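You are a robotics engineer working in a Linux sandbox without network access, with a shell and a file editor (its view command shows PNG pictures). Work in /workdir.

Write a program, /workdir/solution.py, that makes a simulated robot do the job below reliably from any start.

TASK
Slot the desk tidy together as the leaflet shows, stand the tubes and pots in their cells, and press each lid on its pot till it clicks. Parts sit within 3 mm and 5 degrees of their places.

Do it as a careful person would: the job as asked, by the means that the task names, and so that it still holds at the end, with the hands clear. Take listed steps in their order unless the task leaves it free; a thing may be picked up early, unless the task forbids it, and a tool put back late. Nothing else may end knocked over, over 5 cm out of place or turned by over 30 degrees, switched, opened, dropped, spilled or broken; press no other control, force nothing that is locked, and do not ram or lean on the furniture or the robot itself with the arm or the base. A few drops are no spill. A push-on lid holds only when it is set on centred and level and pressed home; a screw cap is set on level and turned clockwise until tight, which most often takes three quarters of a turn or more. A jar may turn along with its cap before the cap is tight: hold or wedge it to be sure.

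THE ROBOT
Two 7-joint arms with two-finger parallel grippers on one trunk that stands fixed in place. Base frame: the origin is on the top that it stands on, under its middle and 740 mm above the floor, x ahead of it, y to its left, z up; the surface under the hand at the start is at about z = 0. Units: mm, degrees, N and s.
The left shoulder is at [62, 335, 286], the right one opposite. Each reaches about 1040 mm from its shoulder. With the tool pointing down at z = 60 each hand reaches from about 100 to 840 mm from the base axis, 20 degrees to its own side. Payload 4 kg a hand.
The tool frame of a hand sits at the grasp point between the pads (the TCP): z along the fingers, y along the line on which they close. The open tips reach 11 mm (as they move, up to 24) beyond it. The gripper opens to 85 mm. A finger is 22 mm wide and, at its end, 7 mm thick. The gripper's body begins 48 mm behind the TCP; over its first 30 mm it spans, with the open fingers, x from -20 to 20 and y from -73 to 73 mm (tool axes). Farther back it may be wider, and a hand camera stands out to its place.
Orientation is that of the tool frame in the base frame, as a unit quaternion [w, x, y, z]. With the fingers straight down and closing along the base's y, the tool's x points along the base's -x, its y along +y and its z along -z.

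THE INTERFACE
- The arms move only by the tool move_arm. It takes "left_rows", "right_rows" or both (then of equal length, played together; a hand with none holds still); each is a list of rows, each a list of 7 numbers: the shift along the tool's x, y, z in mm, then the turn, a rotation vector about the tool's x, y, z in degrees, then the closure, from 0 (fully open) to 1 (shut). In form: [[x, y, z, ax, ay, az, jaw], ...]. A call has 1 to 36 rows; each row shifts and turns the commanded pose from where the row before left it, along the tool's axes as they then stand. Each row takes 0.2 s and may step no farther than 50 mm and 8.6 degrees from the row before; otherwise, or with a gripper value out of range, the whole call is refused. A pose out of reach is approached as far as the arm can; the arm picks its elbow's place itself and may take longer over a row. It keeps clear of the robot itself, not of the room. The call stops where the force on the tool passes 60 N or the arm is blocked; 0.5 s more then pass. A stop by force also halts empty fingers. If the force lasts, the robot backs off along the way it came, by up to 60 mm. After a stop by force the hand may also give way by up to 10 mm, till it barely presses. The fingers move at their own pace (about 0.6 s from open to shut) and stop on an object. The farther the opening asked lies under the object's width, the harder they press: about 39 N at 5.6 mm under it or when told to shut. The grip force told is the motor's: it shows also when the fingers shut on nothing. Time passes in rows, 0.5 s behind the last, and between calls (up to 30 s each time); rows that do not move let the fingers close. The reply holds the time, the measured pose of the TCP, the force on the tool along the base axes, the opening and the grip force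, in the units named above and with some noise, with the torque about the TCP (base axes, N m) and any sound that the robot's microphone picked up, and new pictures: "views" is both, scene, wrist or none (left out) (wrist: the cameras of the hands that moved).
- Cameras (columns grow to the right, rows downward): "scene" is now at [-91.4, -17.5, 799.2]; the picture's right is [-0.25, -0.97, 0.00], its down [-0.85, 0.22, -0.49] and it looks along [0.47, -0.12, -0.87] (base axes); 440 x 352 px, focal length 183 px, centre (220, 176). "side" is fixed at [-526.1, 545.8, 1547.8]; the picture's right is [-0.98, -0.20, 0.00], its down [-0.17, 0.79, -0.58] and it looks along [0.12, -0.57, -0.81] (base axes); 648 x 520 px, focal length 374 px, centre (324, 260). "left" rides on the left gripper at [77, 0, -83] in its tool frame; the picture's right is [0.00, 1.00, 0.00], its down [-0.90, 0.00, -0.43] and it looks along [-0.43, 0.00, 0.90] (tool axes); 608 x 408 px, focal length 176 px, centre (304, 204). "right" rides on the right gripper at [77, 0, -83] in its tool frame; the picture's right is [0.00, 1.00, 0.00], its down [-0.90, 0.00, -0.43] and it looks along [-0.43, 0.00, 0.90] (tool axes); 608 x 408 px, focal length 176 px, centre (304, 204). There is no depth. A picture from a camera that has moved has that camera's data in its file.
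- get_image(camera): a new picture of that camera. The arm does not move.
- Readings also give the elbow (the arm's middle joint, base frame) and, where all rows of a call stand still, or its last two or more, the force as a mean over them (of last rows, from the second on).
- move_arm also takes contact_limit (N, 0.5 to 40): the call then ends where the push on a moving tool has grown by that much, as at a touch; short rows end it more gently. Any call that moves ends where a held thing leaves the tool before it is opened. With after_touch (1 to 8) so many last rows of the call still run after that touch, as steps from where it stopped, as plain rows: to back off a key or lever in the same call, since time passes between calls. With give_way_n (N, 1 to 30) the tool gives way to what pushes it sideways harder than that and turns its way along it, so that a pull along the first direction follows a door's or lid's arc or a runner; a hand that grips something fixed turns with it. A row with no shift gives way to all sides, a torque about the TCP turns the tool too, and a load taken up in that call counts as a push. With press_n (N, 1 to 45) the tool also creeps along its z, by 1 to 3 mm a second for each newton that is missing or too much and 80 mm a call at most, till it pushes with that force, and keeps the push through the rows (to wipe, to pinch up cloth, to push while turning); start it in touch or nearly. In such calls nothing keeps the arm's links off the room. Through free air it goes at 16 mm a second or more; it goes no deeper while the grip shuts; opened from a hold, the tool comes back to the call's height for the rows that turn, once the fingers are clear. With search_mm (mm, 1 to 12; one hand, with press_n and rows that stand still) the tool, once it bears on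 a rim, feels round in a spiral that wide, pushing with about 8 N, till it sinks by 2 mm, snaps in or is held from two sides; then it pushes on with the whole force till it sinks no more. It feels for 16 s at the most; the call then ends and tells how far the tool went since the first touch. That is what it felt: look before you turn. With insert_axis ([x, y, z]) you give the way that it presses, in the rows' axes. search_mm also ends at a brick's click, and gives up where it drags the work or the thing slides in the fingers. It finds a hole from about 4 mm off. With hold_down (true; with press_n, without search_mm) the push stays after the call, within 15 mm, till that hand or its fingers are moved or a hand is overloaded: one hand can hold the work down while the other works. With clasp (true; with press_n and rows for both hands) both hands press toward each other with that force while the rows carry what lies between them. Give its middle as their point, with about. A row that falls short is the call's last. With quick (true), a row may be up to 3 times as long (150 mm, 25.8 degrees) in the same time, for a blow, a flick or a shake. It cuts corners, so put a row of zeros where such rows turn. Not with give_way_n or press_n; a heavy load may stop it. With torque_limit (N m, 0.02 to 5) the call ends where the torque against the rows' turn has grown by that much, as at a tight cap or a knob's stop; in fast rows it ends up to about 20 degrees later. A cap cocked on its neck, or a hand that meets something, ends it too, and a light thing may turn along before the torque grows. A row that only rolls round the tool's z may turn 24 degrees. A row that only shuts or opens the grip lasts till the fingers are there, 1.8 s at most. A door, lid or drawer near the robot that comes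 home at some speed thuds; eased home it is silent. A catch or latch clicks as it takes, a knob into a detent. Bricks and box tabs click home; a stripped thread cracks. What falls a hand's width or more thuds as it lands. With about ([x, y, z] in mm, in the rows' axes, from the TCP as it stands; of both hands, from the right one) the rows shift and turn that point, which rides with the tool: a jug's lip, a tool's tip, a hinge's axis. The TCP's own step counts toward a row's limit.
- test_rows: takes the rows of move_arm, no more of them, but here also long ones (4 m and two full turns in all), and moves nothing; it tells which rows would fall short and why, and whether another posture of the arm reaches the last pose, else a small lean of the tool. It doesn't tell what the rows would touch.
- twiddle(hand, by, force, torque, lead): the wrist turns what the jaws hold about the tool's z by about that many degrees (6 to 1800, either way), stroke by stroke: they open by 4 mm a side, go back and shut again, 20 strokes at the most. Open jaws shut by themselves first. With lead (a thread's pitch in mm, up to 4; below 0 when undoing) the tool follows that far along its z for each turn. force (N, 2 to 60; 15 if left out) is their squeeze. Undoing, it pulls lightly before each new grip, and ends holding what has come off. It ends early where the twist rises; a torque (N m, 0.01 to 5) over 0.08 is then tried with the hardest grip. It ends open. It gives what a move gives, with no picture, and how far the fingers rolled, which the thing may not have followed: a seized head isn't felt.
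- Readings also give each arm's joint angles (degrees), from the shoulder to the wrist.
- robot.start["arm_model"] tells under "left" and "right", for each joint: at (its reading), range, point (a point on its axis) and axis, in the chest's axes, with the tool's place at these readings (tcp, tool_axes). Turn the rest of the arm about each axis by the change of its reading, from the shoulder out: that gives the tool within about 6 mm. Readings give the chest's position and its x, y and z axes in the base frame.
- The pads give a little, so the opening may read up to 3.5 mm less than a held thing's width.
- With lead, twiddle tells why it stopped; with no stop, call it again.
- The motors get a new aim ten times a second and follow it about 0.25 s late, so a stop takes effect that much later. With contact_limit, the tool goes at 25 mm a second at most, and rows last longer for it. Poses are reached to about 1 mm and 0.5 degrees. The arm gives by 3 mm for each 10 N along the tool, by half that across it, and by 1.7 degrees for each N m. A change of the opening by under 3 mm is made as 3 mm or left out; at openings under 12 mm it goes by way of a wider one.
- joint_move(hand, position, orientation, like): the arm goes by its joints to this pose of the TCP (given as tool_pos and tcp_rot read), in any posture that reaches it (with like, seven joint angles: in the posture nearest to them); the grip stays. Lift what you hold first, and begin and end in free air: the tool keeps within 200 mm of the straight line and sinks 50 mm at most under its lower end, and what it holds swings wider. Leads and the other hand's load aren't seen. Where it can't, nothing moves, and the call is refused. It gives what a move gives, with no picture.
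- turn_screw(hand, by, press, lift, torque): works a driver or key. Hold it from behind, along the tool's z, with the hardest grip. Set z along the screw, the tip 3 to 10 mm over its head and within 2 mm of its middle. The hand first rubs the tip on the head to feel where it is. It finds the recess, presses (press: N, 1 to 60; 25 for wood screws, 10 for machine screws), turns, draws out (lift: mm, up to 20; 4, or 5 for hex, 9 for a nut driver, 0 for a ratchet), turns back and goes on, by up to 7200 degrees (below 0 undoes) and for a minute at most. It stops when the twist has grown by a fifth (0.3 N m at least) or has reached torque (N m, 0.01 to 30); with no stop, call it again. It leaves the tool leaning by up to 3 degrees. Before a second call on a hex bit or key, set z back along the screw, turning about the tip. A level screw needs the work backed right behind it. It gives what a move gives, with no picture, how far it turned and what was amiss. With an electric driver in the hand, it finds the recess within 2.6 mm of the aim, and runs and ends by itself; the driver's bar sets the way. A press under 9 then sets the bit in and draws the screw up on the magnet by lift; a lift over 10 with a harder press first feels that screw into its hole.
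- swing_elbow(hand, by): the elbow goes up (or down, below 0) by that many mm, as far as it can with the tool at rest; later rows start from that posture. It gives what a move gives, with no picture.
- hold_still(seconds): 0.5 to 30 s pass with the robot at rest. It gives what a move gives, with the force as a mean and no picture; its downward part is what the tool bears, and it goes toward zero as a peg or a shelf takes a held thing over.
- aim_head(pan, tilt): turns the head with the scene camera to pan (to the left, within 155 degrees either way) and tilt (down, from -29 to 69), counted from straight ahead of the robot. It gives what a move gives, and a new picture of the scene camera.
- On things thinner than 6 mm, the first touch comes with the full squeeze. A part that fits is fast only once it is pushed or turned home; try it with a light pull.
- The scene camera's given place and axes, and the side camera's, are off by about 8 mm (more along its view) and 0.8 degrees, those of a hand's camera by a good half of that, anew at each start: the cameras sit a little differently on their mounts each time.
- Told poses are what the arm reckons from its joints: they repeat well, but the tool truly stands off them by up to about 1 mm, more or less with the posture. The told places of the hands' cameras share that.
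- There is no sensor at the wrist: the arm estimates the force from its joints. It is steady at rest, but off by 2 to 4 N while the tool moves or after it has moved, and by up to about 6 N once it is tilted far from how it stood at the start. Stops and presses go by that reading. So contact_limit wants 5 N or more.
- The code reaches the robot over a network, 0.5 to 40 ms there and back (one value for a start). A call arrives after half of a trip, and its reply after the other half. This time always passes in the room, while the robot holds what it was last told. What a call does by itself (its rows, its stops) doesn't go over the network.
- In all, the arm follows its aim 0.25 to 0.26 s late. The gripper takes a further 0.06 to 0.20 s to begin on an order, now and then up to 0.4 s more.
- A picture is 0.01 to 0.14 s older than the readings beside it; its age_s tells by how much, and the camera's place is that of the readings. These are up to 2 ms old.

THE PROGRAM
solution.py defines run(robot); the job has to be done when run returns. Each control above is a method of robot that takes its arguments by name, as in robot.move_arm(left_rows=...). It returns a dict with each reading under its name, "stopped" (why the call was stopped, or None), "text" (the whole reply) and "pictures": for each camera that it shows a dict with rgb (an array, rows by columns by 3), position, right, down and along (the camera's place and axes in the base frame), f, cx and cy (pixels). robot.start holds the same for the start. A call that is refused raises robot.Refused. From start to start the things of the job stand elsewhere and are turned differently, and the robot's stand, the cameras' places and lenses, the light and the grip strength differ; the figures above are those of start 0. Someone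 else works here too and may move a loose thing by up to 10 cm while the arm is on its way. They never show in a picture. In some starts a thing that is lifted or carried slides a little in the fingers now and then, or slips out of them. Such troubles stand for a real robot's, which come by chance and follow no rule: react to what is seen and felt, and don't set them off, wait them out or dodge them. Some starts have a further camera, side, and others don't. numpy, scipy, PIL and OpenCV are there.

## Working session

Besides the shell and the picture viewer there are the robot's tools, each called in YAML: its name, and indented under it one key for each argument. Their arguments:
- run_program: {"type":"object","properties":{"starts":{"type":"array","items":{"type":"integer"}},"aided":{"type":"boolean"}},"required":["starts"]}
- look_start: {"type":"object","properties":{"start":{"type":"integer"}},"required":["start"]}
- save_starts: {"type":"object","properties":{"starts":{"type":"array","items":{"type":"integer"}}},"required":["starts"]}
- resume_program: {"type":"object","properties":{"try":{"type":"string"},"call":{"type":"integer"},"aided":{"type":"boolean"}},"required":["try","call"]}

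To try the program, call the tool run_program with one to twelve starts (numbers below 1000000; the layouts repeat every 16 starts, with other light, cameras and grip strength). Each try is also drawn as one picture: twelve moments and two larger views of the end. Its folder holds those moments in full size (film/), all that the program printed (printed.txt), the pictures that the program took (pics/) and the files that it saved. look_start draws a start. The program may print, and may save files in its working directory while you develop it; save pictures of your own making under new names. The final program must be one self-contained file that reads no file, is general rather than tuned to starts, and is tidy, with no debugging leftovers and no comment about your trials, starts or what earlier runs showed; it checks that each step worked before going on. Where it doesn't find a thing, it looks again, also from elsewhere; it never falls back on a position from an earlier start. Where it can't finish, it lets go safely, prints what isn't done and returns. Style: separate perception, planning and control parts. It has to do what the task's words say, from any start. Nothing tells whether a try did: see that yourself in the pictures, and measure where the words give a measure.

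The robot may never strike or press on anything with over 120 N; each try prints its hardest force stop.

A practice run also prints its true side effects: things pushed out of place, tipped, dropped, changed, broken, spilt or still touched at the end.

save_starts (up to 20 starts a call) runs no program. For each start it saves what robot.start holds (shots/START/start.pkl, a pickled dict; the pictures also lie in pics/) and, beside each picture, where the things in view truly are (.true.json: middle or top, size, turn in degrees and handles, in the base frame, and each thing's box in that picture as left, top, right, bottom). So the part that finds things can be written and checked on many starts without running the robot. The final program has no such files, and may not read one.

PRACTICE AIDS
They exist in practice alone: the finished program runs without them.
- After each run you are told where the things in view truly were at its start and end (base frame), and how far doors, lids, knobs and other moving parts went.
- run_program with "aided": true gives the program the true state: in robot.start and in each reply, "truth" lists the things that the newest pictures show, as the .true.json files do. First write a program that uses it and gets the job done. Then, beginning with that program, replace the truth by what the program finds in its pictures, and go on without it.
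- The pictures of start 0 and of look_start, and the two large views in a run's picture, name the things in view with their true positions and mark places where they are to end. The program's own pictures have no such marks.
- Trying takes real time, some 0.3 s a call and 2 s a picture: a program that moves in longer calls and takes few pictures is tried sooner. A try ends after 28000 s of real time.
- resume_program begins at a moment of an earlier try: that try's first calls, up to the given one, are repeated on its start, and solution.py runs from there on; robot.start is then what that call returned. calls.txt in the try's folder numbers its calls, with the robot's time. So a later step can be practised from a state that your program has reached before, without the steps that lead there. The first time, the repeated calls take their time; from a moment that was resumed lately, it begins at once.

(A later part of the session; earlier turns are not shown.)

```bash
cd /workdir; cat > /tmp/off036.py <<'EOF'
import numpy as np
D={
157:[(289,14,-89),(288,98),(289,42),(290,-14),(290,-70),(233,13),(289,13),(346,14),(316,71),(317,14),(318,-40),(261,70),(261,15),(262,-43)],
158:[(306,-80,-88),(303,4),(305,-52),(307,-108),(309,-164),(249,-82),(305,-80),(362,-78),(332,-22),(333,-78),(336,-136),(276,-24),(277,-81),(280,-137)],
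159:[(306,-38,-87),(302,45),(304,-11),(307,-67),(310,-123),(250,-42),(306,-39),(362,-36),(332,19),(334,-37),(336,-93),(274,16),(277,-40),(280,-96)],
160:[(230,-116,-6),(146,-107),(202,-114),(257,-120),(313,-126),(223,-173),(230,-117),(236,-62),(178,-83),(233,-89),(289,-95),(171,-138),(228,-145),(283,-151)],
161:[(320,-43,-86),(313,40),(318,-15),(322,-71),(327,-127),(264,-48),(320,-44),(376,-39),(344,15),(349,-41),(353,-97),(288,11),(292,-44),(296,-101)],
162:[(276,-57,6),(193,-67),(249,-61),(304,-54),(360,-48),(283,-113),(277,-58),(271,-2),(217,-36),(274,-30),(329,-24),(223,-92),(279,-86),(335,-80)],
163:[(228,-55,-180),(311,-54),(255,-54),(199,-55),(143,-55),(227,1),(227,-54),(227,-110),(284,-82),(228,-83),(171,-82),(283,-26),(228,-27),(171,-27)],
164:[(163,-29,75),(142,-110),(156,-55),(170,-1),(185,53),(217,-43),(163,-28),(109,-14),(120,-75),(136,-20),(151,32),(177,-90),(191,-36),(205,18)],
165:[(300,-77,-79),(284,5),(294,-50),(304,-105),(315,-161),(244,-88),(299,-78),(354,-68),(317,-16),(328,-72),(338,-128),(262,-28),(271,-82),(282,-139)],
166:[(227,-18,109),(255,-98),(237,-45),(218,8),(200,61),(281,-1),(228,-19),(174,-37),(220,-81),(201,-27),(184,26),(272,-62),(254,-9),(236,44)],
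167:[(334,13,-94),(338,97),(335,41),(331,-15),(328,-71),(277,17),(333,13),(389,10),(366,68),(362,11),(359,-44),(309,71),(305,16),(303,-41)],
168:[(201,17,117),(239,-57),(214,-7),(189,43),(164,93),(252,44),(202,18),(151,-7),(201,-45),(176,4),(152,55),(253,-20),(226,30),(202,81)],
}
T=np.array([(-84,0),(-28,0),(28,0),(84,0),(0,-56),(0,0),(0,56),(-56,28),(0,28),(56,28),(-56,-28),(0,-28),(56,-28)],float)
for s,d in D.items():
    x,y,a=d[0]; P=np.array(d[1:],float)-[x,y]
    best=None
    r=np.radians(a); R=np.array([[np.cos(r),np.sin(r)],[-np.sin(r),np.cos(r)]])
    e=np.linalg.norm(P@R.T-T,axis=1)
    print(s,np.round(e,1),'max',e.max().round(1))
EOF
python3 /tmp/off036.py
```

```text
157 [0.5 0.5 0.5 0.5 0.  1.  1.4 0.5 0.5 1.5 1.1 1.5 0.5] max 1.5
158 [0.1 0.  0.  0.1 1.  1.  0.1 1.1 1.4 1.  1.  1.  0.1] max 1.4
159 [1.  1.1 1.1 1.2 1.1 1.  0.9 1.  0.5 1.  1.2 1.2 1.1] max 1.2
160 [0.5 0.9 1.4 1.3 1.7 1.  1.7 1.  0.8 1.1 0.4 1.5 1.3] max 1.7
161 [1.4 0.1 0.1 1.2 1.1 1.  0.2 0.2 1.1 1.2 0.2 1.  0.2] max 1.4
162 [1.3 1.4 0.2 0.5 1.2 1.4 1.1 1.1 1.3 0.7 1.3 1.2 1.1] max 1.4
163 [1.4 1.4 1.  1.  1.  1.4 1.4 1.  0.  1.4 1.4 0.  1. ] max 1.4
164 [0.8 1.1 1.  0.9 0.5 1.  0.5 1.7 1.8 0.6 1.5 1.  0.5] max 1.8
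165 [0.5 0.8 1.4 1.9 1.1 1.4 1.9 0.7 0.6 1.4 0.7 1.6 2.1] max 2.1
166 [0.9 1.  0.5 0.5 1.6 1.4 0.8 1.6 0.5 1.7 0.3 0.5 0.8] max 1.7
167 [1.9 1.  1.  0.2 1.1 1.  1.3 1.1 0.1 1.3 1.  1.5 0.8] max 1.9
168 [0.9 1.  1.3 1.6 1.9 1.4 1.4 0.8 0.3 1.6 1.6 0.3 2. ] max 2.0
```

```bash
cd /workdir; python3 -c "
from PIL import Image
im=Image.open('runs/036_start157/film.png');print(im.size)
im=Image.open('runs/036_start157/film/11_891s.png');print(im.size)
"; for d in runs/036_*; do echo "$d clicks: $(grep -ci click $d/calls.txt) thuds: $(grep -ci thud $d/calls.txt) left: $(grep -ci 'left the' $d/calls.txt)"; done; tail -5 runs/036_start157/calls.txt | cut -c1-300; ls runs/036_start157/pics | tail -8
```

```text
(1280, 1000)
(640, 400)
runs/036_start157 clicks: 0 thuds: 0 left: 0
runs/036_start158 clicks: 0 thuds: 0 left: 0
runs/036_start159 clicks: 0 thuds: 0 left: 0
runs/036_start160 clicks: 0 thuds: 0 left: 0
runs/036_start161 clicks: 0 thuds: 0 left: 0
runs/036_start162 clicks: 0 thuds: 0 left: 0
runs/036_start163 clicks: 0 thuds: 0 left: 0
runs/036_start164 clicks: 0 thuds: 0 left: 0
runs/036_start165 clicks: 0 thuds: 0 left: 0
runs/036_start166 clicks: 0 thuds: 0 left: 0
runs/036_start167 clicks: 0 thuds: 0 left: 0
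runs/036_start168 clicks: 0 thuds: 0 left: 0
650 883.8 s move_arm
651 884.5 s move_arm
652 885.8 s move_arm
653 890.7 s joint_move
654 891.4 s move_arm
699_left.json
699_left.png
701_left.json
701_left.png
703_left.json
703_left.png
705_left.json
705_left.png
```

View /workdir/runs/036_start161/film.png

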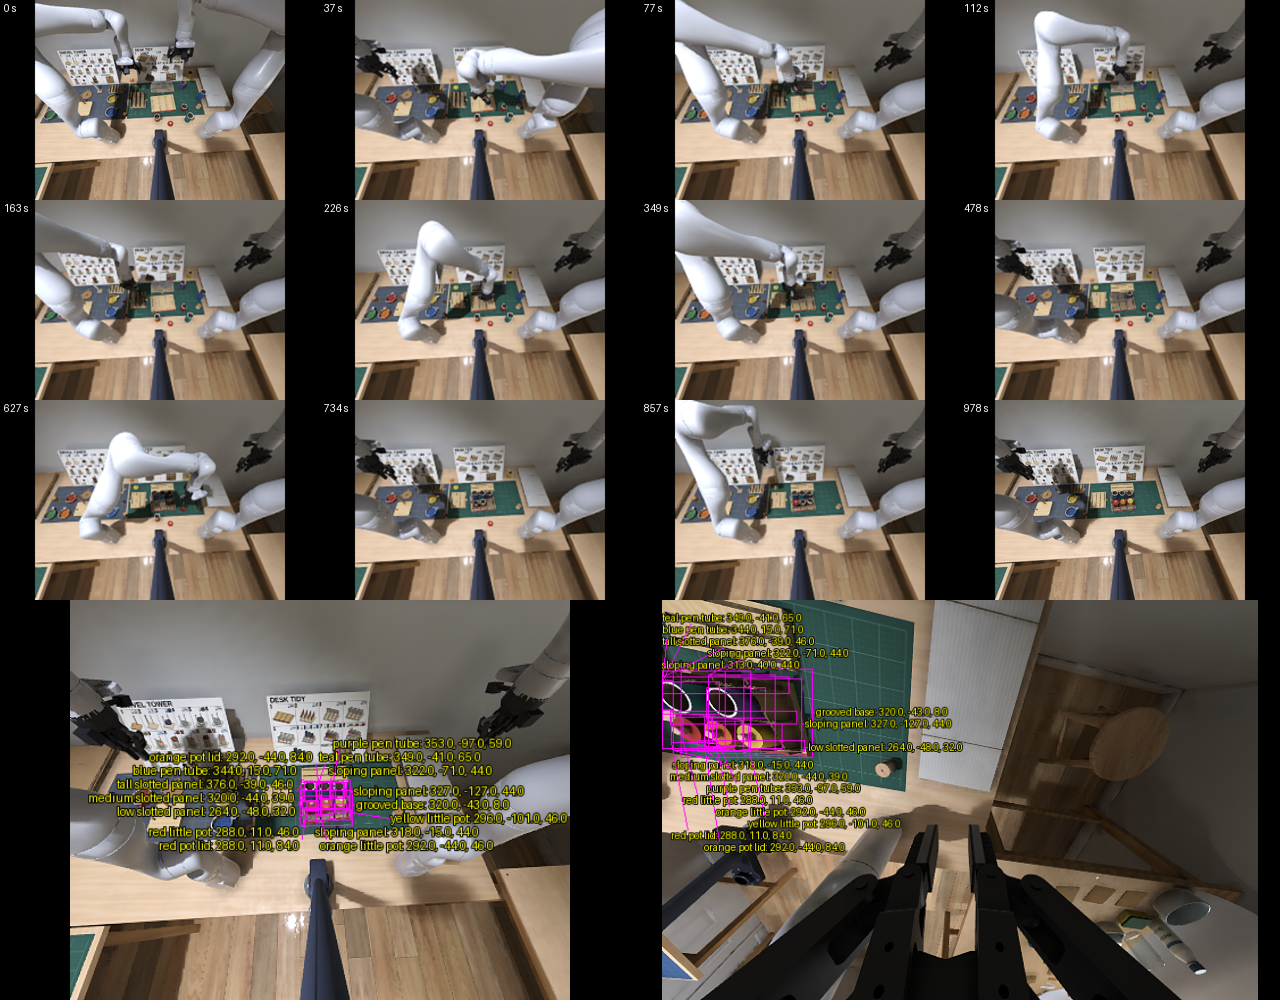

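```bash
cd /workdir; cat > /tmp/ends.py <<'EOF'
import glob, json, sys, numpy as np
from PIL import Image, ImageDraw
B={157:(289,14),158:(306,-80),159:(306,-38),160:(230,-116),161:(320,-43),162:(276,-57),163:(228,-55),164:(163,-29),165:(300,-77),166:(227,-18),167:(334,13),168:(201,17)}
tiles=[]
for s,(x,y) in B.items():
    fs=sorted(glob.glob(f'runs/036_start{s}/pics/*.png'), key=lambda f:int(f.split('/')[-1].split('_')[0]))
    f=fs[-1]
    j=json.load(open(f[:-4]+'.json'))
    if s==157: print(j)
    im=Image.open(f).convert('RGB')
    try:
        p=np.array([x,y,60.])-np.array(j['position']); z=p@np.array(j['along'])
        c=j['cx']+j['f']*(p@np.array(j['right']))/z; r=j['cy']+j['f']*(p@np.array(j['down']))/z
    except Exception as e:
        c,r=304,204
    t=im.crop((int(c-130),int(r-110),int(c+130),int(r+110))).resize((390,330),Image.LANCZOS)
    ImageDraw.Draw(t).text((4,4),f'{s} {f.split("/")[-1]}',fill=(255,255,0))
    tiles.append(t)
M=Image.new('RGB',(390*4,330*3))
for i,t in enumerate(tiles): M.paste(t,((i%4)*390,(i//4)*330))
M.save('pics/ends036.png')
EOF
python3 /tmp/ends.py
```

```text
{'position': [262.6, -43.0, 248.2], 'right': [-0.4918, -0.8707, 0.0023], 'down': [-0.7849, 0.4445, 0.4318], 'along': [-0.377, 0.2105, -0.902], 'f': 176.3, 'cx': 304.0, 'cy': 204.0, 'age_s': 0.034}
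```

View /workdir/pics/ends036.png

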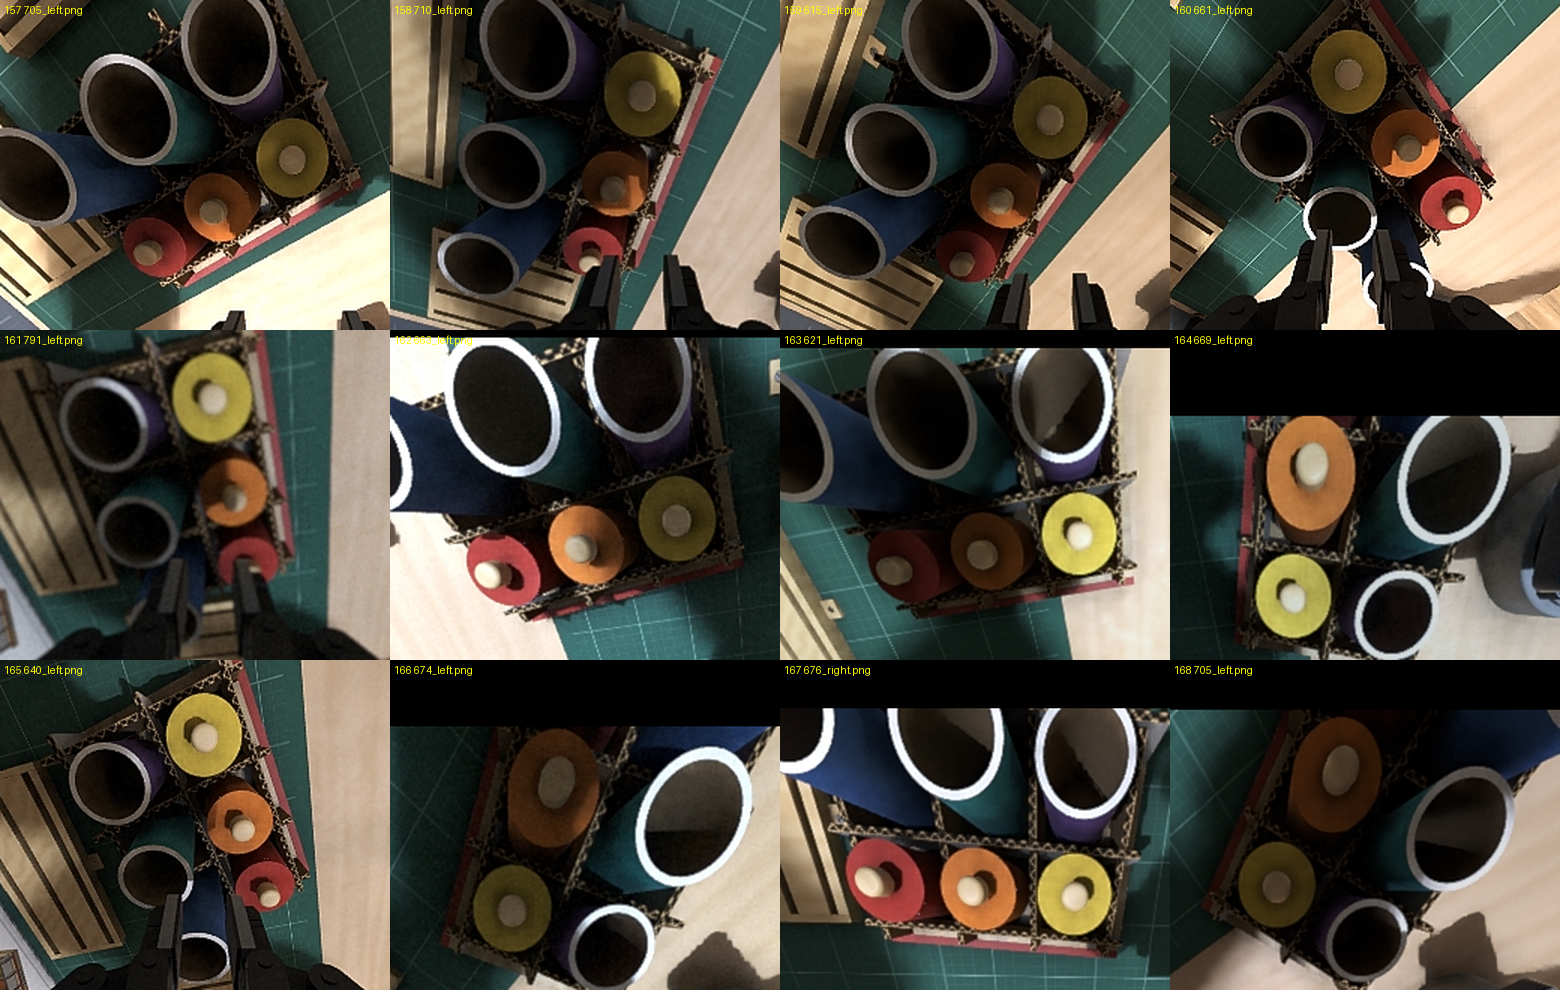

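```bash
cd /workdir; cmp solution.py runs/036_start157/solution.py && echo same; grep -nE "open\(|pickle|truth|np\.save|imwrite|TODO|XXX|debug|trial|run 0|start [0-9]" solution.py; grep -n "print(" solution.py; sed -n 1,120p solution.py
```

```text
same
2764:        print(f"Not finished: {trouble}.  Not fitted: {missing or 'none'}.")
"""Assembles the desk tidy: panels into the base, tubes and pots into their cells, lids on the pots.

Units are mm, degrees and N.  A hand's heading is the compass direction in which its camera looks
when the fingers point down.  The base's own axes are u (across the grooves) and v (along them,
away from the red edge).
"""
import contextlib
import itertools
import math
from dataclasses import dataclass, field, replace
from functools import lru_cache, partial
from operator import attrgetter, itemgetter

import cv2
import numpy as np
from scipy.ndimage import gaussian_filter1d
from scipy.optimize import least_squares
from scipy.spatial import ConvexHull, KDTree
from scipy.spatial.transform import Rotation

# ======================================================================================
# Geometry
# ======================================================================================

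DOWN = np.diag([-1.0, 1.0, -1.0])
UP = np.array([0.0, 0.0, 1.0])

first = itemgetter(0)
by_cost = attrgetter("cost")
by_sureness = attrgetter("sureness")


def wrap(angle):
    return (angle + 180.0) % 360.0 - 180.0


def turn(vector):
    return Rotation.from_rotvec(vector, degrees=True).as_matrix()


def turn_vector(matrix):
    return Rotation.from_matrix(matrix).as_rotvec(degrees=True)


def shortest_turn(start, end):
    return Rotation.align_vectors([end], [start])[0].as_matrix()


def about_z(angle):
    c, s = math.cos(math.radians(angle)), math.sin(math.radians(angle))
    return np.array([[c, -s, 0.0], [s, c, 0.0], [0.0, 0.0, 1.0]])


def bearing(vector):
    return math.degrees(math.atan2(vector[1], vector[0]))


def unit(vectors):
    return vectors / np.maximum(np.linalg.norm(vectors, axis=-1, keepdims=True), 1e-9)


@dataclass
class Pose:
    """A rigid frame: its origin and its axes (columns)."""
    pos: np.ndarray
    rot: np.ndarray

    def __post_init__(self):
        self.pos = np.array(self.pos, float)

    def __matmul__(self, other):
        return Pose(self.apply(other.pos), self.rot @ other.rot)

    def apply(self, points):
        return np.asarray(points, float) @ self.rot.T + self.pos

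    def local(self, points):
        return (np.asarray(points, float) - self.pos) @ self.rot

    def inverse(self):
        return Pose(-self.pos @ self.rot, self.rot.T)

    def shifted(self, by):
        return Pose(self.pos + by, self.rot)

    def at_height(self, z):
        return Pose([self.pos[0], self.pos[1], z], self.rot)

    def nudged(self, six):
        """The frame after a shift and a turn in its own axes."""
        return self @ Pose(six[:3], turn(six[3:]))

    @property
    def yaw(self):
        return bearing(self.rot[:, 0])

    @property
    def tilt(self):
        return math.degrees(math.acos(np.clip(self.rot[2, 2], -1.0, 1.0)))

    @property
    def heading(self):
        return bearing(self.rot[:, 1]) - 90.0


def level(x, y, z, yaw=0.0):
    return Pose([x, y, z], about_z(yaw))


def spun(pose, angle):
    return pose @ level(0.0, 0.0, 0.0, angle)


def pointing_down(pos, heading, lean=0.0):
    """A tool pose with the fingers down, leaning toward the heading by so many degrees."""
    return Pose(pos, about_z(heading) @ turn([0.0, -lean, 0.0]) @ DOWN)


class Solid:
    """The convex hull of some points."""
```

```bash
cd /workdir; wc -l dev/src/*; n=$(grep -n "^class Job\|^# .*[Jj]ob" solution.py); echo "$n"; grep -n "^# ---\|^# ===\|^class \|^def " solution.py | head -200
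```

```text
   155 dev/src/00_head.py
    29 dev/src/05_robot.py
   217 dev/src/10_kit.py
   248 dev/src/20_view.py
    56 dev/src/22_search.py
   131 dev/src/25_base.py
   139 dev/src/26_parts.py
   302 dev/src/27_fallen.py
    61 dev/src/28_held.py
   528 dev/src/35_plan.py
   176 dev/src/40_arm.py
   759 dev/src/50_job.py
  2801 total
2041:# Control: the job
2528:class Job(Handler):
21:# ======================================================================================
23:# ======================================================================================
33:def wrap(angle):
37:def turn(vector):
41:def turn_vector(matrix):
45:def shortest_turn(start, end):
49:def about_z(angle):
54:def bearing(vector):
58:def unit(vectors):
63:class Pose:
106:def level(x, y, z, yaw=0.0):
110:def spun(pose, angle):
114:def pointing_down(pos, heading, lean=0.0):
119:class Solid:
138:def circle(radius, z, count=24):
143:def cylinder(radius, low, high, count=32):
147:def block(half, top):
151:def apart(one, other):
156:# ======================================================================================
158:# ======================================================================================
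166:def tip_reach(opening):
172:def gripper_boxes(opening):
185:# ======================================================================================
187:# ======================================================================================
216:class Part:
233:def upper_face(pose):
238:def steepness(pose):
244:class Panel(Part):
288:class Cup(Part):
306:class Lid(Part):
337:class Rack:
352:class Scene:
402:# ======================================================================================
404:# ======================================================================================
406:class View:
465:class Edges:
504:def line_edge(start, end, across, mix=BRIGHTNESS, label=0, spacing=5.0):
512:def circle_edge(radius, z, outward, mix=BRIGHTNESS, label=0, count=48):
518:def silhouette(view, pose, bodies, mix, label=0, spacing=4.0):
534:class Match:
548:def match_edges(view, edges, pose, reach, blockers=(), contrast=0.06):
575:def match_flutes(view, panel, placed, pose, reach, blockers=()):
607:class Fit:
623:def fit_edges(views, edges, guess, slack=FLAT, reaches=(5, 3, 2), blockers=(), contrast=0.06, panels=()):
650:class Area:
699:def around(place, radius, step=2.0):
706:# ======================================================================================
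708:# ======================================================================================
713:def base_edges(outline):
730:def calibrate(views, base):
759:def redness(views, base, v, blockers=()):
766:def front_redness(views, base):
771:def fit_bare_base(view, area, yaws, spins):
783:def find_bare_base(view):
787:def tidy_edges(scene):
798:def fit_tidy(views, scene, guess, blockers=(), reaches=(4, 3, 2), grid_only=False):
806:def measure_play(views, scene):
814:def tidy_likelihood(fit, views, blockers):
820:def follow_tidy(views, scene, blockers=()):
827:def find_tidy(views, scene, blockers=()):
836:# ======================================================================================
838:# ======================================================================================
840:def tray_edges(rack, z, mix):
846:def fit_rack(views, rack, guess, panels):
853:def find_rack(views, rack, base):
864:def fit_rack_both_ways(views, rack, place):
870:def find_leaflet(views, rack):
885:def fit_standing_panel(views, panel, guess, blockers=()):
891:def top_offset(panel, pose, upright):
896:def tint(part, colours):
903:def chroma(part):
909:def colour_share(part, views, pose, blockers=()):
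924:def top_edges(part):
931:def fit_round(views, part, guess, blockers=(), reaches=(4, 2, 2)):
941:def fit_in_cell(views, part, middle, blockers):
949:class Sighting:
954:def sight_round(views, part, guess, blockers=(), known=False):
965:def find_round(views, part, area, scene, z=0.0):
975:# ======================================================================================
977:# ======================================================================================
979:def brownness(rgb):
985:def likeness(part, rgb, wood):
996:class Witness:
1045:def panel_lines(panel, x=0.0, spacing=4.0):
1054:class Search:
1154:def likely_place(views, part, scene):
1163:def edges_any_way(part, view, pose):
1182:def fit_any_way(views, part, guess, blockers=(), reaches=(5, 3, 2, 1.5), slack=(6, 6, 6, 8, 8, 8)):
1189:def flat_guesses(views, panel, place, reach):
1199:def clashes(part, pose, scene):
1208:def find_any_way(views, part, scene, place, reach):
1237:def hollowness(views, pot, pose, blockers):
1249:def right_way_up(views, cup, pose, last, scene):
1257:# ======================================================================================
1259:# ======================================================================================
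1261:def fit_held_by_edges(views, panel, guess):
1268:def fit_held_by_top(views, panel, guess):
1276:def flute_pattern(view, panel, held, along):
1287:def panel_slip(panel, held, before, now):
1317:class Hold:
1337:# ======================================================================================
1339:# ======================================================================================
1351:def robot_outline(arms):
1359:def backdrop(scene):
1367:def clearance(tool, opening, points):
1377:def approach_opening(part):
1381:def gripping_opening(part):
1385:def release_opening(part):
1389:def grasps(part):
1407:def between_pads(part, grasp):
1416:class Plan:
1429:def pose_cost(arm, tool, opening, points=np.zeros((0, 3))):
1442:def obstacles(part, scene, arms):
1450:def near(points, place):
1454:def floor(scene, place, radius=200.0, step=7.0):
1463:def rims(scene, corners):
1470:def best_plan(part, pose, target, points, arms, working, surcharge=lambda arm, grasp: 0.0):
1490:def straddle(panel, pose):
1497:def astride(panel, pose, grasp, gap, opening):
1504:def righting(panel, pose, grasp, opening):
1511:def plan_taking(part, scene, arms, working):
1524:# ======================================================================================
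1526:# ======================================================================================
1529:class Pinch:
1538:def edge_grips(panel, pose):
1558:def hand_points(tool, opening):
1568:def plan_passing(panel, pose, holding, width, taker, scene, points):
1575:def ways_to_pass(panel, pose, scene, arms, points):
1589:def plan_handover(panel, scene, arms):
1598:def poses_beside(panel, pose, taker):
1606:def showing_pose():
1611:def poses_facing(place, arm):
1617:class Drag:
1626:def pulls(panel, pose, arms, points):
1641:def pushes(panel, pose, arms, points):
1653:def plan_drag(panel, scene, arms, pull_slipped):
1681:def cross_grips(part, pose, scene, arms, points):
1692:def free_stands(places, scene, points):
1700:def plan_standing_up(part, places, scene, arms):
1718:# ======================================================================================
1720:# ======================================================================================
1722:def straight(start, goal, step=40.0, spin=None):
1732:def kept_off(arm, tool):
1744:def route(arm, goal, height):
1763:def viewpoint(arm, target, heading, lean=0.0, distance=250.0, aside=0.0):
1772:def overhead(arm, target):
1785:def ring_poses(arm, place, scene, arms):
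1806:def in_turn(arm, poses):
1811:def calibration_poses(arm, base):
1820:def overview_poses(arm, place, distance):
1827:def tilt_in(panel, hold, aside, beyond):
1845:def entry_height(part):
1852:def survey_poses(arm):
1859:def parking_pose(arm):
1864:# ======================================================================================
1866:# ======================================================================================
1871:class Dropped(Exception):
1875:class Arm:
2040:# ======================================================================================
2042:# ======================================================================================
2044:class Stuck(Exception):
2048:class Baffled(Stuck):
2058:class Scout:
2300:class Handler(Scout):
2528:class Job(Handler):
2758:def run(robot):
```

```bash
cd /workdir; sed -n 2040,2420p solution.py
```

```text
# ======================================================================================
# Control: the job
# ======================================================================================

class Stuck(Exception):
    """The job can't be finished."""


class Baffled(Stuck):
    """A part can't be got hold of as things stand."""


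SURE = 0.28
FAINT = 0.08
CENTRED = 1.2
TOLERANCE = 3.0


class Scout:
    """Moves the hands' cameras about and keeps the scene up to date.

    `strayed` tells where the parts that have gone astray were last, `stands` where a part can be put back,
    `clicked` which lids are fast on their pots.
    While it isn't `thorough`, it gives up soon on a part that is hard to find or to get at."""

    def __init__(self, robot):
        self.arms = [Arm(robot, "right"), Arm(robot, "left")]
        self.scene = Scene()
        self.strayed = {}
        self.stands = {}
        self.clicked = set()
        self.thorough = False

    @property
    def hold(self):
        return self.arm.hold

    def use(self, arm):
        """Goes on with this arm, once the other has made way; with None, both make way."""
        for other in self.arms:
            if other is not arm and apart(other.aim, parking_pose(other)) > 50.0:
                self.arm = other
                self.go(parking_pose(other))
        self.arm = arm

    def use_for(self, place):
        """Takes the arm that is well placed to look at a place."""
        def cost(arm):
            return abs(np.linalg.norm((arm.shoulder - place)[:2]) - 430.0) - 120.0 * (arm is self.arm)

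        self.use(min(self.arms, key=cost))

    def go(self, goal, height=LOOKING_HEIGHT):
        stopped = self.arm.travel(goal, height)
        for arm in self.arms:
            arm.check_hold(self.arm.reply)
        if stopped:
            raise Stuck(f"the {self.arm.side} arm didn't get through ({stopped})")

    def views_from(self, poses):
        views = []
        for pose in poses:
            self.arm.travel(pose, LOOKING_HEIGHT)
            views.append(self.arm.look())
        return views

    def overview(self, place, distance):
        """Views of a place from three sides, from high up."""
        self.arm.asked = FULL_OPENING
        return self.views_from(overview_poses(self.arm, place, distance))

    def look_round(self, place):
        """Views of a place from all round, in which the known things near it are looked at again."""
        self.use_for(place)
        self.arm.asked = FULL_OPENING
        views = self.views_from(ring_poses(self.arm, place, self.scene, self.arms))
        scene = self.scene
        if np.linalg.norm(scene.base.pos - place) < 200.0:
            self.locate_tidy(views)
        for part, pose in list(scene.loose.items()):
            if np.linalg.norm(pose.pos - place) < 130.0 and part not in self.strayed:
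                blockers = scene.solids(but=[part])
                if isinstance(part, Panel):
                    fit = fit_standing_panel(views, part, scene.seat(part), blockers)
                else:
                    fit = fit_round(views, part, pose, blockers)
                if fit.share() > 0.3:
                    scene.loose[part] = fit.pose
        return views

    def survey(self):
        """Finds the base, sets each hand's camera true on it, and finds the parts."""
        self.arms[1].swing_to(parking_pose(self.arms[1]))
        self.arms[0].swing_to(survey_poses(self.arms[0])[0])
        views = []
        for arm in self.arms:
            self.use(arm)
            own = self.views_from(survey_poses(arm))
            self.set_camera_true(own)
            for view in own:
                view.remount(arm.mount)
            views += own
        for rack in RACKS:
            self.locate_rack(rack, views)
        self.scene.leaflet = find_leaflet(views, self.scene.racks[RACKS[1]])
        for parts in (TUBES + POTS, LIDS):
            self.locate_round(parts, views)
        self.stands = dict(self.scene.loose)

    def set_camera_true(self, views):
        """Finds the base and, from close views of it, how the camera sits on the hand."""
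        for _ in range(3):
            base = max((find_bare_base(view) for view in views), key=Fit.count)
            if base.share() > 0.6 and base.count() > 150:
                close_views = self.views_from(calibration_poses(self.arm, base.pose))
                mount, fit = calibrate(close_views, base.pose)
                if fit.share() > 0.7 and front_redness(close_views, fit.pose) > 0.1:
                    self.arm.mount, self.scene.base = mount, fit.pose
                    return
            views = self.overview(np.array([250.0, 0.0, 0.0]), 420.0)
        raise Stuck("the base was not found")

    def locate_rack(self, rack, views):
        """Enters a rack and its panels in the scene, once a close look has left no doubt which way round it stands."""
        for distance in (240.0, 280.0, 320.0):
            place = find_rack(views, rack, self.scene.base)
            self.use_for(place.pos)
            views = self.overview(place.pos, distance)
            fit, other_way = fit_rack_both_ways(views, rack, place)
            if fit.count(FLUTES) > max(40.0, 1.3 * other_way.count(FLUTES)) and fit.share() > 0.3:
                self.scene.racks[rack] = fit.pose
                self.scene.loose.update({panel: self.scene.seat(panel) for panel in rack.panels})
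                return
            views += self.overview(MEETING_PLACE * [1, 1, 0], 380.0)
        raise Stuck(f"the {rack.name} was not found")

    def locate_round(self, parts, views):
        """Enters cups or lids in the scene, the plainest first, so that none of them is taken for another."""
        def sighting_of(part):
            return find_round(views, part, Area(*TABLE), self.scene)

        for part in sorted(parts, key=lambda part: -sighting_of(part).sureness):
            sighting = sighting_of(part)
            if sighting.sureness > SURE:
                self.scene.loose[part] = sighting.pose
            else:
                with contextlib.suppress(Baffled):
                    self.search_for(part, sighting.pose.pos if sighting.pose else MEETING_PLACE)

    def locate_tidy(self, views, blockers=(), trifle=0.0):
        """Brings the base's pose up to date, unless it has shifted by less than a trifle."""
        scene = self.scene
        fit = follow_tidy(views, scene, blockers)
        if fit.share() < 0.42:
            moved = find_tidy(views, scene, blockers)
            fit = moved if moved.share() > max(0.45, fit.share() + 0.12) else fit
        if fit.share() > 0.33 and fit.count() > 25 and apart(fit.pose, scene.base) >= trifle:
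            scene.base = fit_tidy(views, scene, fit.pose, blockers, (2, 2), grid_only=True).pose

    def spot(self, part, views, place):
        """The likeliest pose that the views show for a missing part."""
        grounds = [] if isinstance(part, Panel) else [(Area(*TABLE), 0.0), (around(place, 150.0), BASE_TOP)]
        if isinstance(part, Lid):
            grounds.append((around(place, 150.0), part.home.pos[2] + (0.0 if part in self.clicked else 4.0)))
        sightings = [find_round(views, part, area, self.scene, z) for area, z in grounds]
        if all(sighting.sureness < 2 * SURE for sighting in sightings):
            sightings.append(find_any_way(views, part, self.scene, place, 150.0))
        best = max(sightings, key=by_sureness)
        if isinstance(part, Cup) and best.pose:
            best.pose = right_way_up(views, part, best.pose, self.strayed[part], self.scene)
        return best

    def search_near(self, part, place):
        """The likeliest sighting of a part round a place; a sign of it off to the side is followed up."""
        for _ in range(2):
            views = self.look_round(place)
            if len(views) < 2:
                break
            sighting = self.spot(part, views, place)
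            if sighting.sureness > SURE / 2:
                sign = sighting.pose.apply(part.middle) * [1, 1, 0]
            else:
                sign = place if isinstance(part, Panel) else likely_place(views, part, self.scene)
            if np.linalg.norm(sign - place) < 70.0:
                return sighting
            place = sign
        return Sighting(0.0, None)

    def search_for(self, part, last):
        """Looks for a part round the place where it last was, and then all over the table."""
        self.scene.loose.pop(part, None)
        self.scene.fitted.pop(part, None)
        self.strayed[part] = last = last * [1, 1, 0]
        places = [np.array([x, y, 0.0]) for x in (220.0, 440.0) for y in (-300.0, -60.0, 180.0) if self.thorough]
        best = Sighting(SURE / 2 if self.thorough else SURE, None)
        for place in sorted([last, *places], key=lambda place: np.linalg.norm(place - last)):
            best = max(best, self.search_near(part, place), key=by_sureness)
            if best.sureness > 1.3 * SURE:
                break
        if not best.pose:
            raise Baffled(f"the {part.name} was not found")
        self.note_found(part, best.pose)

    def note_found(self, part, pose):
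        """Enters a part that was missing in the scene."""
        scene = self.scene
        self.strayed[part] = pose.apply(part.middle)
        if part in self.clicked and apart(pose, scene.base @ part.home) < 12.0:
            scene.fitted[part] = (scene.base.inverse() @ pose).at_height(part.home.pos[2])
            return
        if isinstance(part, Panel) and pose.tilt < 12.0:
            if np.linalg.norm(pose.pos - scene.base.apply(part.home.pos)) < 2.5:
                scene.fitted[part] = part.home
                return
            if np.linalg.norm(pose.pos - scene.seat(part).pos) < 2.5:
                pose = scene.seat(part)
                del self.strayed[part]
        elif pose.tilt < UPRIGHT:
            pose = level(*pose.pos[:2], pose.pos[2] if pose.pos[2] > 5.0 else 0.0)
        scene.loose[part] = pose

    def sight(self, part, views):
        """A loose part's pose about where it was (None if it is gone), and how far its top leans aside."""
        scene, was = self.scene, self.scene.loose[part]
        if not isinstance(part, Panel):
            sighting = sight_round(views, part, was, scene.solids(but=[part]), known=True)
            if sighting.sureness <= SURE:
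                sighting = max(sighting, find_round(views, part, around(was.pos, 130.0), scene), key=by_sureness)
            enough = FAINT if apart(sighting.pose, was) < 4.0 else SURE
            return sighting.pose if sighting.sureness > enough else None, 0.0
        rack = next(rack for rack in RACKS if part in rack.panels)
        fit = fit_rack(views, rack, scene.racks[rack], [panel for panel in rack.panels if panel in scene.loose])
        seat = fit.pose @ rack.seat(part) if fit.share() > 0.4 else scene.seat(part)
        own = fit_standing_panel(views, part, seat)
        return seat if own.share() > 0.25 else None, top_offset(part, own.pose, seat)

    def track(self, trifle=0.0):
        """Looks how the held part sits in the fingers, and where the tidy is."""
        view = self.arm.look()
        if self.hold:
            self.hold.update(view)
        self.locate_tidy([view], [self.hold.solid(view.tool)] if self.hold else [], trifle)
        return view

    def inspect(self, part):
        """Looks straight down on a fitted part.  Returns its pose in the base's frame; None if it isn't there."""
        scene = self.scene
        self.go(overhead(self.arm, (scene.base @ part.home).apply(part.height * UP)))
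        views = [self.track()]
        guess, blockers = scene.base @ part.home, scene.solids(but=[part])
        if isinstance(part, Panel):
            fit = fit_standing_panel(views, part, guess, blockers)
        else:
            fit = fit_in_cell(views, part, guess, blockers)
            scene.play = measure_play(views, scene)
        pose = scene.base.inverse() @ fit.pose
        return pose if fit.share() > 0.4 else None


class Handler(Scout):
    """Takes parts into a hand, however they stand or lie, and sets them down."""

    def __init__(self, robot):
        super().__init__(robot)
        self.pull_slipped = False

    def reach(self, goal, way_out):
        """Brings the fingers to the goal, the last bit against the way out.  Returns whether nothing was in the way."""
        above = goal.shifted((DEEPEST + 8.0) * way_out)
        self.go(above)
        self.arm.settle(above, 0.4)
        return not self.arm.guide(above, straight(above, goal, 5.0), contact_limit=8.0)

    def withdraw(self, opening, way_out=UP):
        """Opens the fingers and draws back."""
        arm = self.arm
        arm.hold = None
        arm.grip(min(opening, FULL_OPENING))
        arm.move(arm.aim.shifted((DEEPEST + 8.0) * way_out), 10.0)
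        arm.move(arm.aim.at_height(max(arm.aim.pos[2], LOOKING_HEIGHT + 20.0)))

    def give_up_grip(self, opening, way_out):
        """Draws back from a grip that has failed, and keeps later grips off that spot."""
        self.scene.bumps.append(self.arm.tips)
        self.withdraw(opening, way_out)

    def grip_top(self, part, pose):
        """Shuts the fingers on the top of a part.  Returns whether they hold it."""
        arm = self.arm
        arm.grip(gripping_opening(part))
        if abs(arm.opening - part.width) < 2.5:
            taken = between_pads(part, pose.inverse() @ arm.pose)
            arm.hold = Hold(part, arm.opening, taken, taken, arm.look() if isinstance(part, Panel) else None)
        return bool(arm.hold)

    def take_standing(self, part, plan, vouched):
        """Grips a part by its top, after a look whether it is still there.  Returns whether that worked.

        Where earlier looks have vouched for its place, one poor view doesn't count against them."""
        scene, planned_at = self.scene, self.scene.loose[part]
        self.use(plan.arm)
        arm = self.arm
        arm.asked = approach_opening(part)
        tool = spun(planned_at, plan.spin_from) @ plan.grasp
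        self.go(tool.at_height(max(LOOKING_HEIGHT, planned_at.pos[2] + 150.0)))
        views = [arm.look()]
        seen, aside = self.sight(part, views)
        seen = seen or (planned_at if vouched else None)
        if not seen:
            self.search_for(part, planned_at.pos)
            return False
        scene.loose[part] = seen
        if apart(seen, planned_at) > 8.0:
            return False
        pose = spun(seen, plan.spin_from)
        arm.asked = opening = approach_opening(part) + 2.0 * max(0.0, aside - 1.0)
        clear = self.reach(pose @ plan.grasp, UP)
        still, _ = self.sight(part, [*views[:isinstance(part, Panel)], arm.look()])
        if clear and (apart(still, seen) < 4.0 if still else vouched) and self.grip_top(part, pose):
            self.lift_off(part)
            return True
        self.give_up_grip(opening, UP)
        self.search_for(part, seen.pos)
        return False

    def take_leaning(self, panel, plan):
        """Straddles a strayed panel's top edge, swings it upright and grips it.  Returns whether that worked."""
        pose = self.scene.loose[panel]
        self.use(plan.arm)
        arm, (gap, opening) = self.arm, straddle(panel, pose)
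        start, goal = astride(panel, pose, plan.grasp, gap, opening), panel.stood_up(pose) @ plan.grasp
        arm.asked = opening
        self.reach(start, -start.rot[:, 2])
        if np.linalg.norm(arm.pose.pos - start.pos) < 4.5:
            arm.follow(righting(panel, pose, plan.grasp, opening), contact_limit=10.0)
            arm.asked = approach_opening(panel)
            above = goal @ level(0.0, 0.0, min(0.0, goal.local(arm.aim.pos)[2]))
            arm.follow(straight(arm.aim, above, 4.0) + straight(above, goal, 5.0), contact_limit=10.0)
            if apart(arm.pose, goal) < 6.0 and self.grip_top(panel, panel.stood_up(pose)):
                self.lift_off(panel)
                return True
        self.give_up_grip(approach_opening(panel), -start.rot[:, 2])
        self.search_for(panel, pose.apply(panel.middle))
        return False

    def lift_off(self, part):
        del self.scene.loose[part]
        self.arm.move(self.arm.aim.shifted(15.0 * UP), 5.0)

    def check_grip(self):
        """Holds a panel up, so that the other hand's camera can tell how it sits in the fingers."""
        holder, hold = self.arm, self.hold
        self.go(showing_pose(), self.carrying_height())
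        reference = holder.look()
        hold.update(reference)
        guess = hold.pose(holder.pose)
        self.arm, = (arm for arm in self.arms if arm is not holder)
        self.arm.asked = FULL_OPENING
        fit = fit_held_by_top(self.views_from(poses_facing(guess.apply(hold.part.middle), self.arm)), hold.part, guess)
        self.use(holder)
        if fit.share() > 0.6:
            grasp = between_pads(hold.part, fit.pose.inverse() @ reference.tool)
            holder.hold = Hold(hold.part, hold.opening, grasp, grasp, reference)

    def pinch(self, part, pinch):
        """Grips a fallen part across its width and lifts it a little.  Returns whether that worked."""
        self.use(pinch.arm)
        arm, way_out, opening = self.arm, -pinch.tool.rot[:, 2], min(FULL_OPENING, pinch.width + 11.0)
        arm.asked = opening
        if not self.reach(pinch.tool, way_out) and np.linalg.norm(arm.pose.pos - pinch.tool.pos) > 3.0:
            arm.move(pinch.tool, 4.0, contact_limit=8.0)
        if np.linalg.norm(arm.pose.pos - pinch.tool.pos) < 5.0:
            arm.grip(pinch.width - 9.0)
            if abs(arm.opening - pinch.width) < 6.0:
                grasp = self.scene.loose[part].inverse() @ arm.pose
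                arm.hold = Hold(part, arm.opening, grasp, grasp)
                self.lift_off(part)
                return True
        self.give_up_grip(opening, way_out)
        self.search_for(part, pinch.tool.pos)
```

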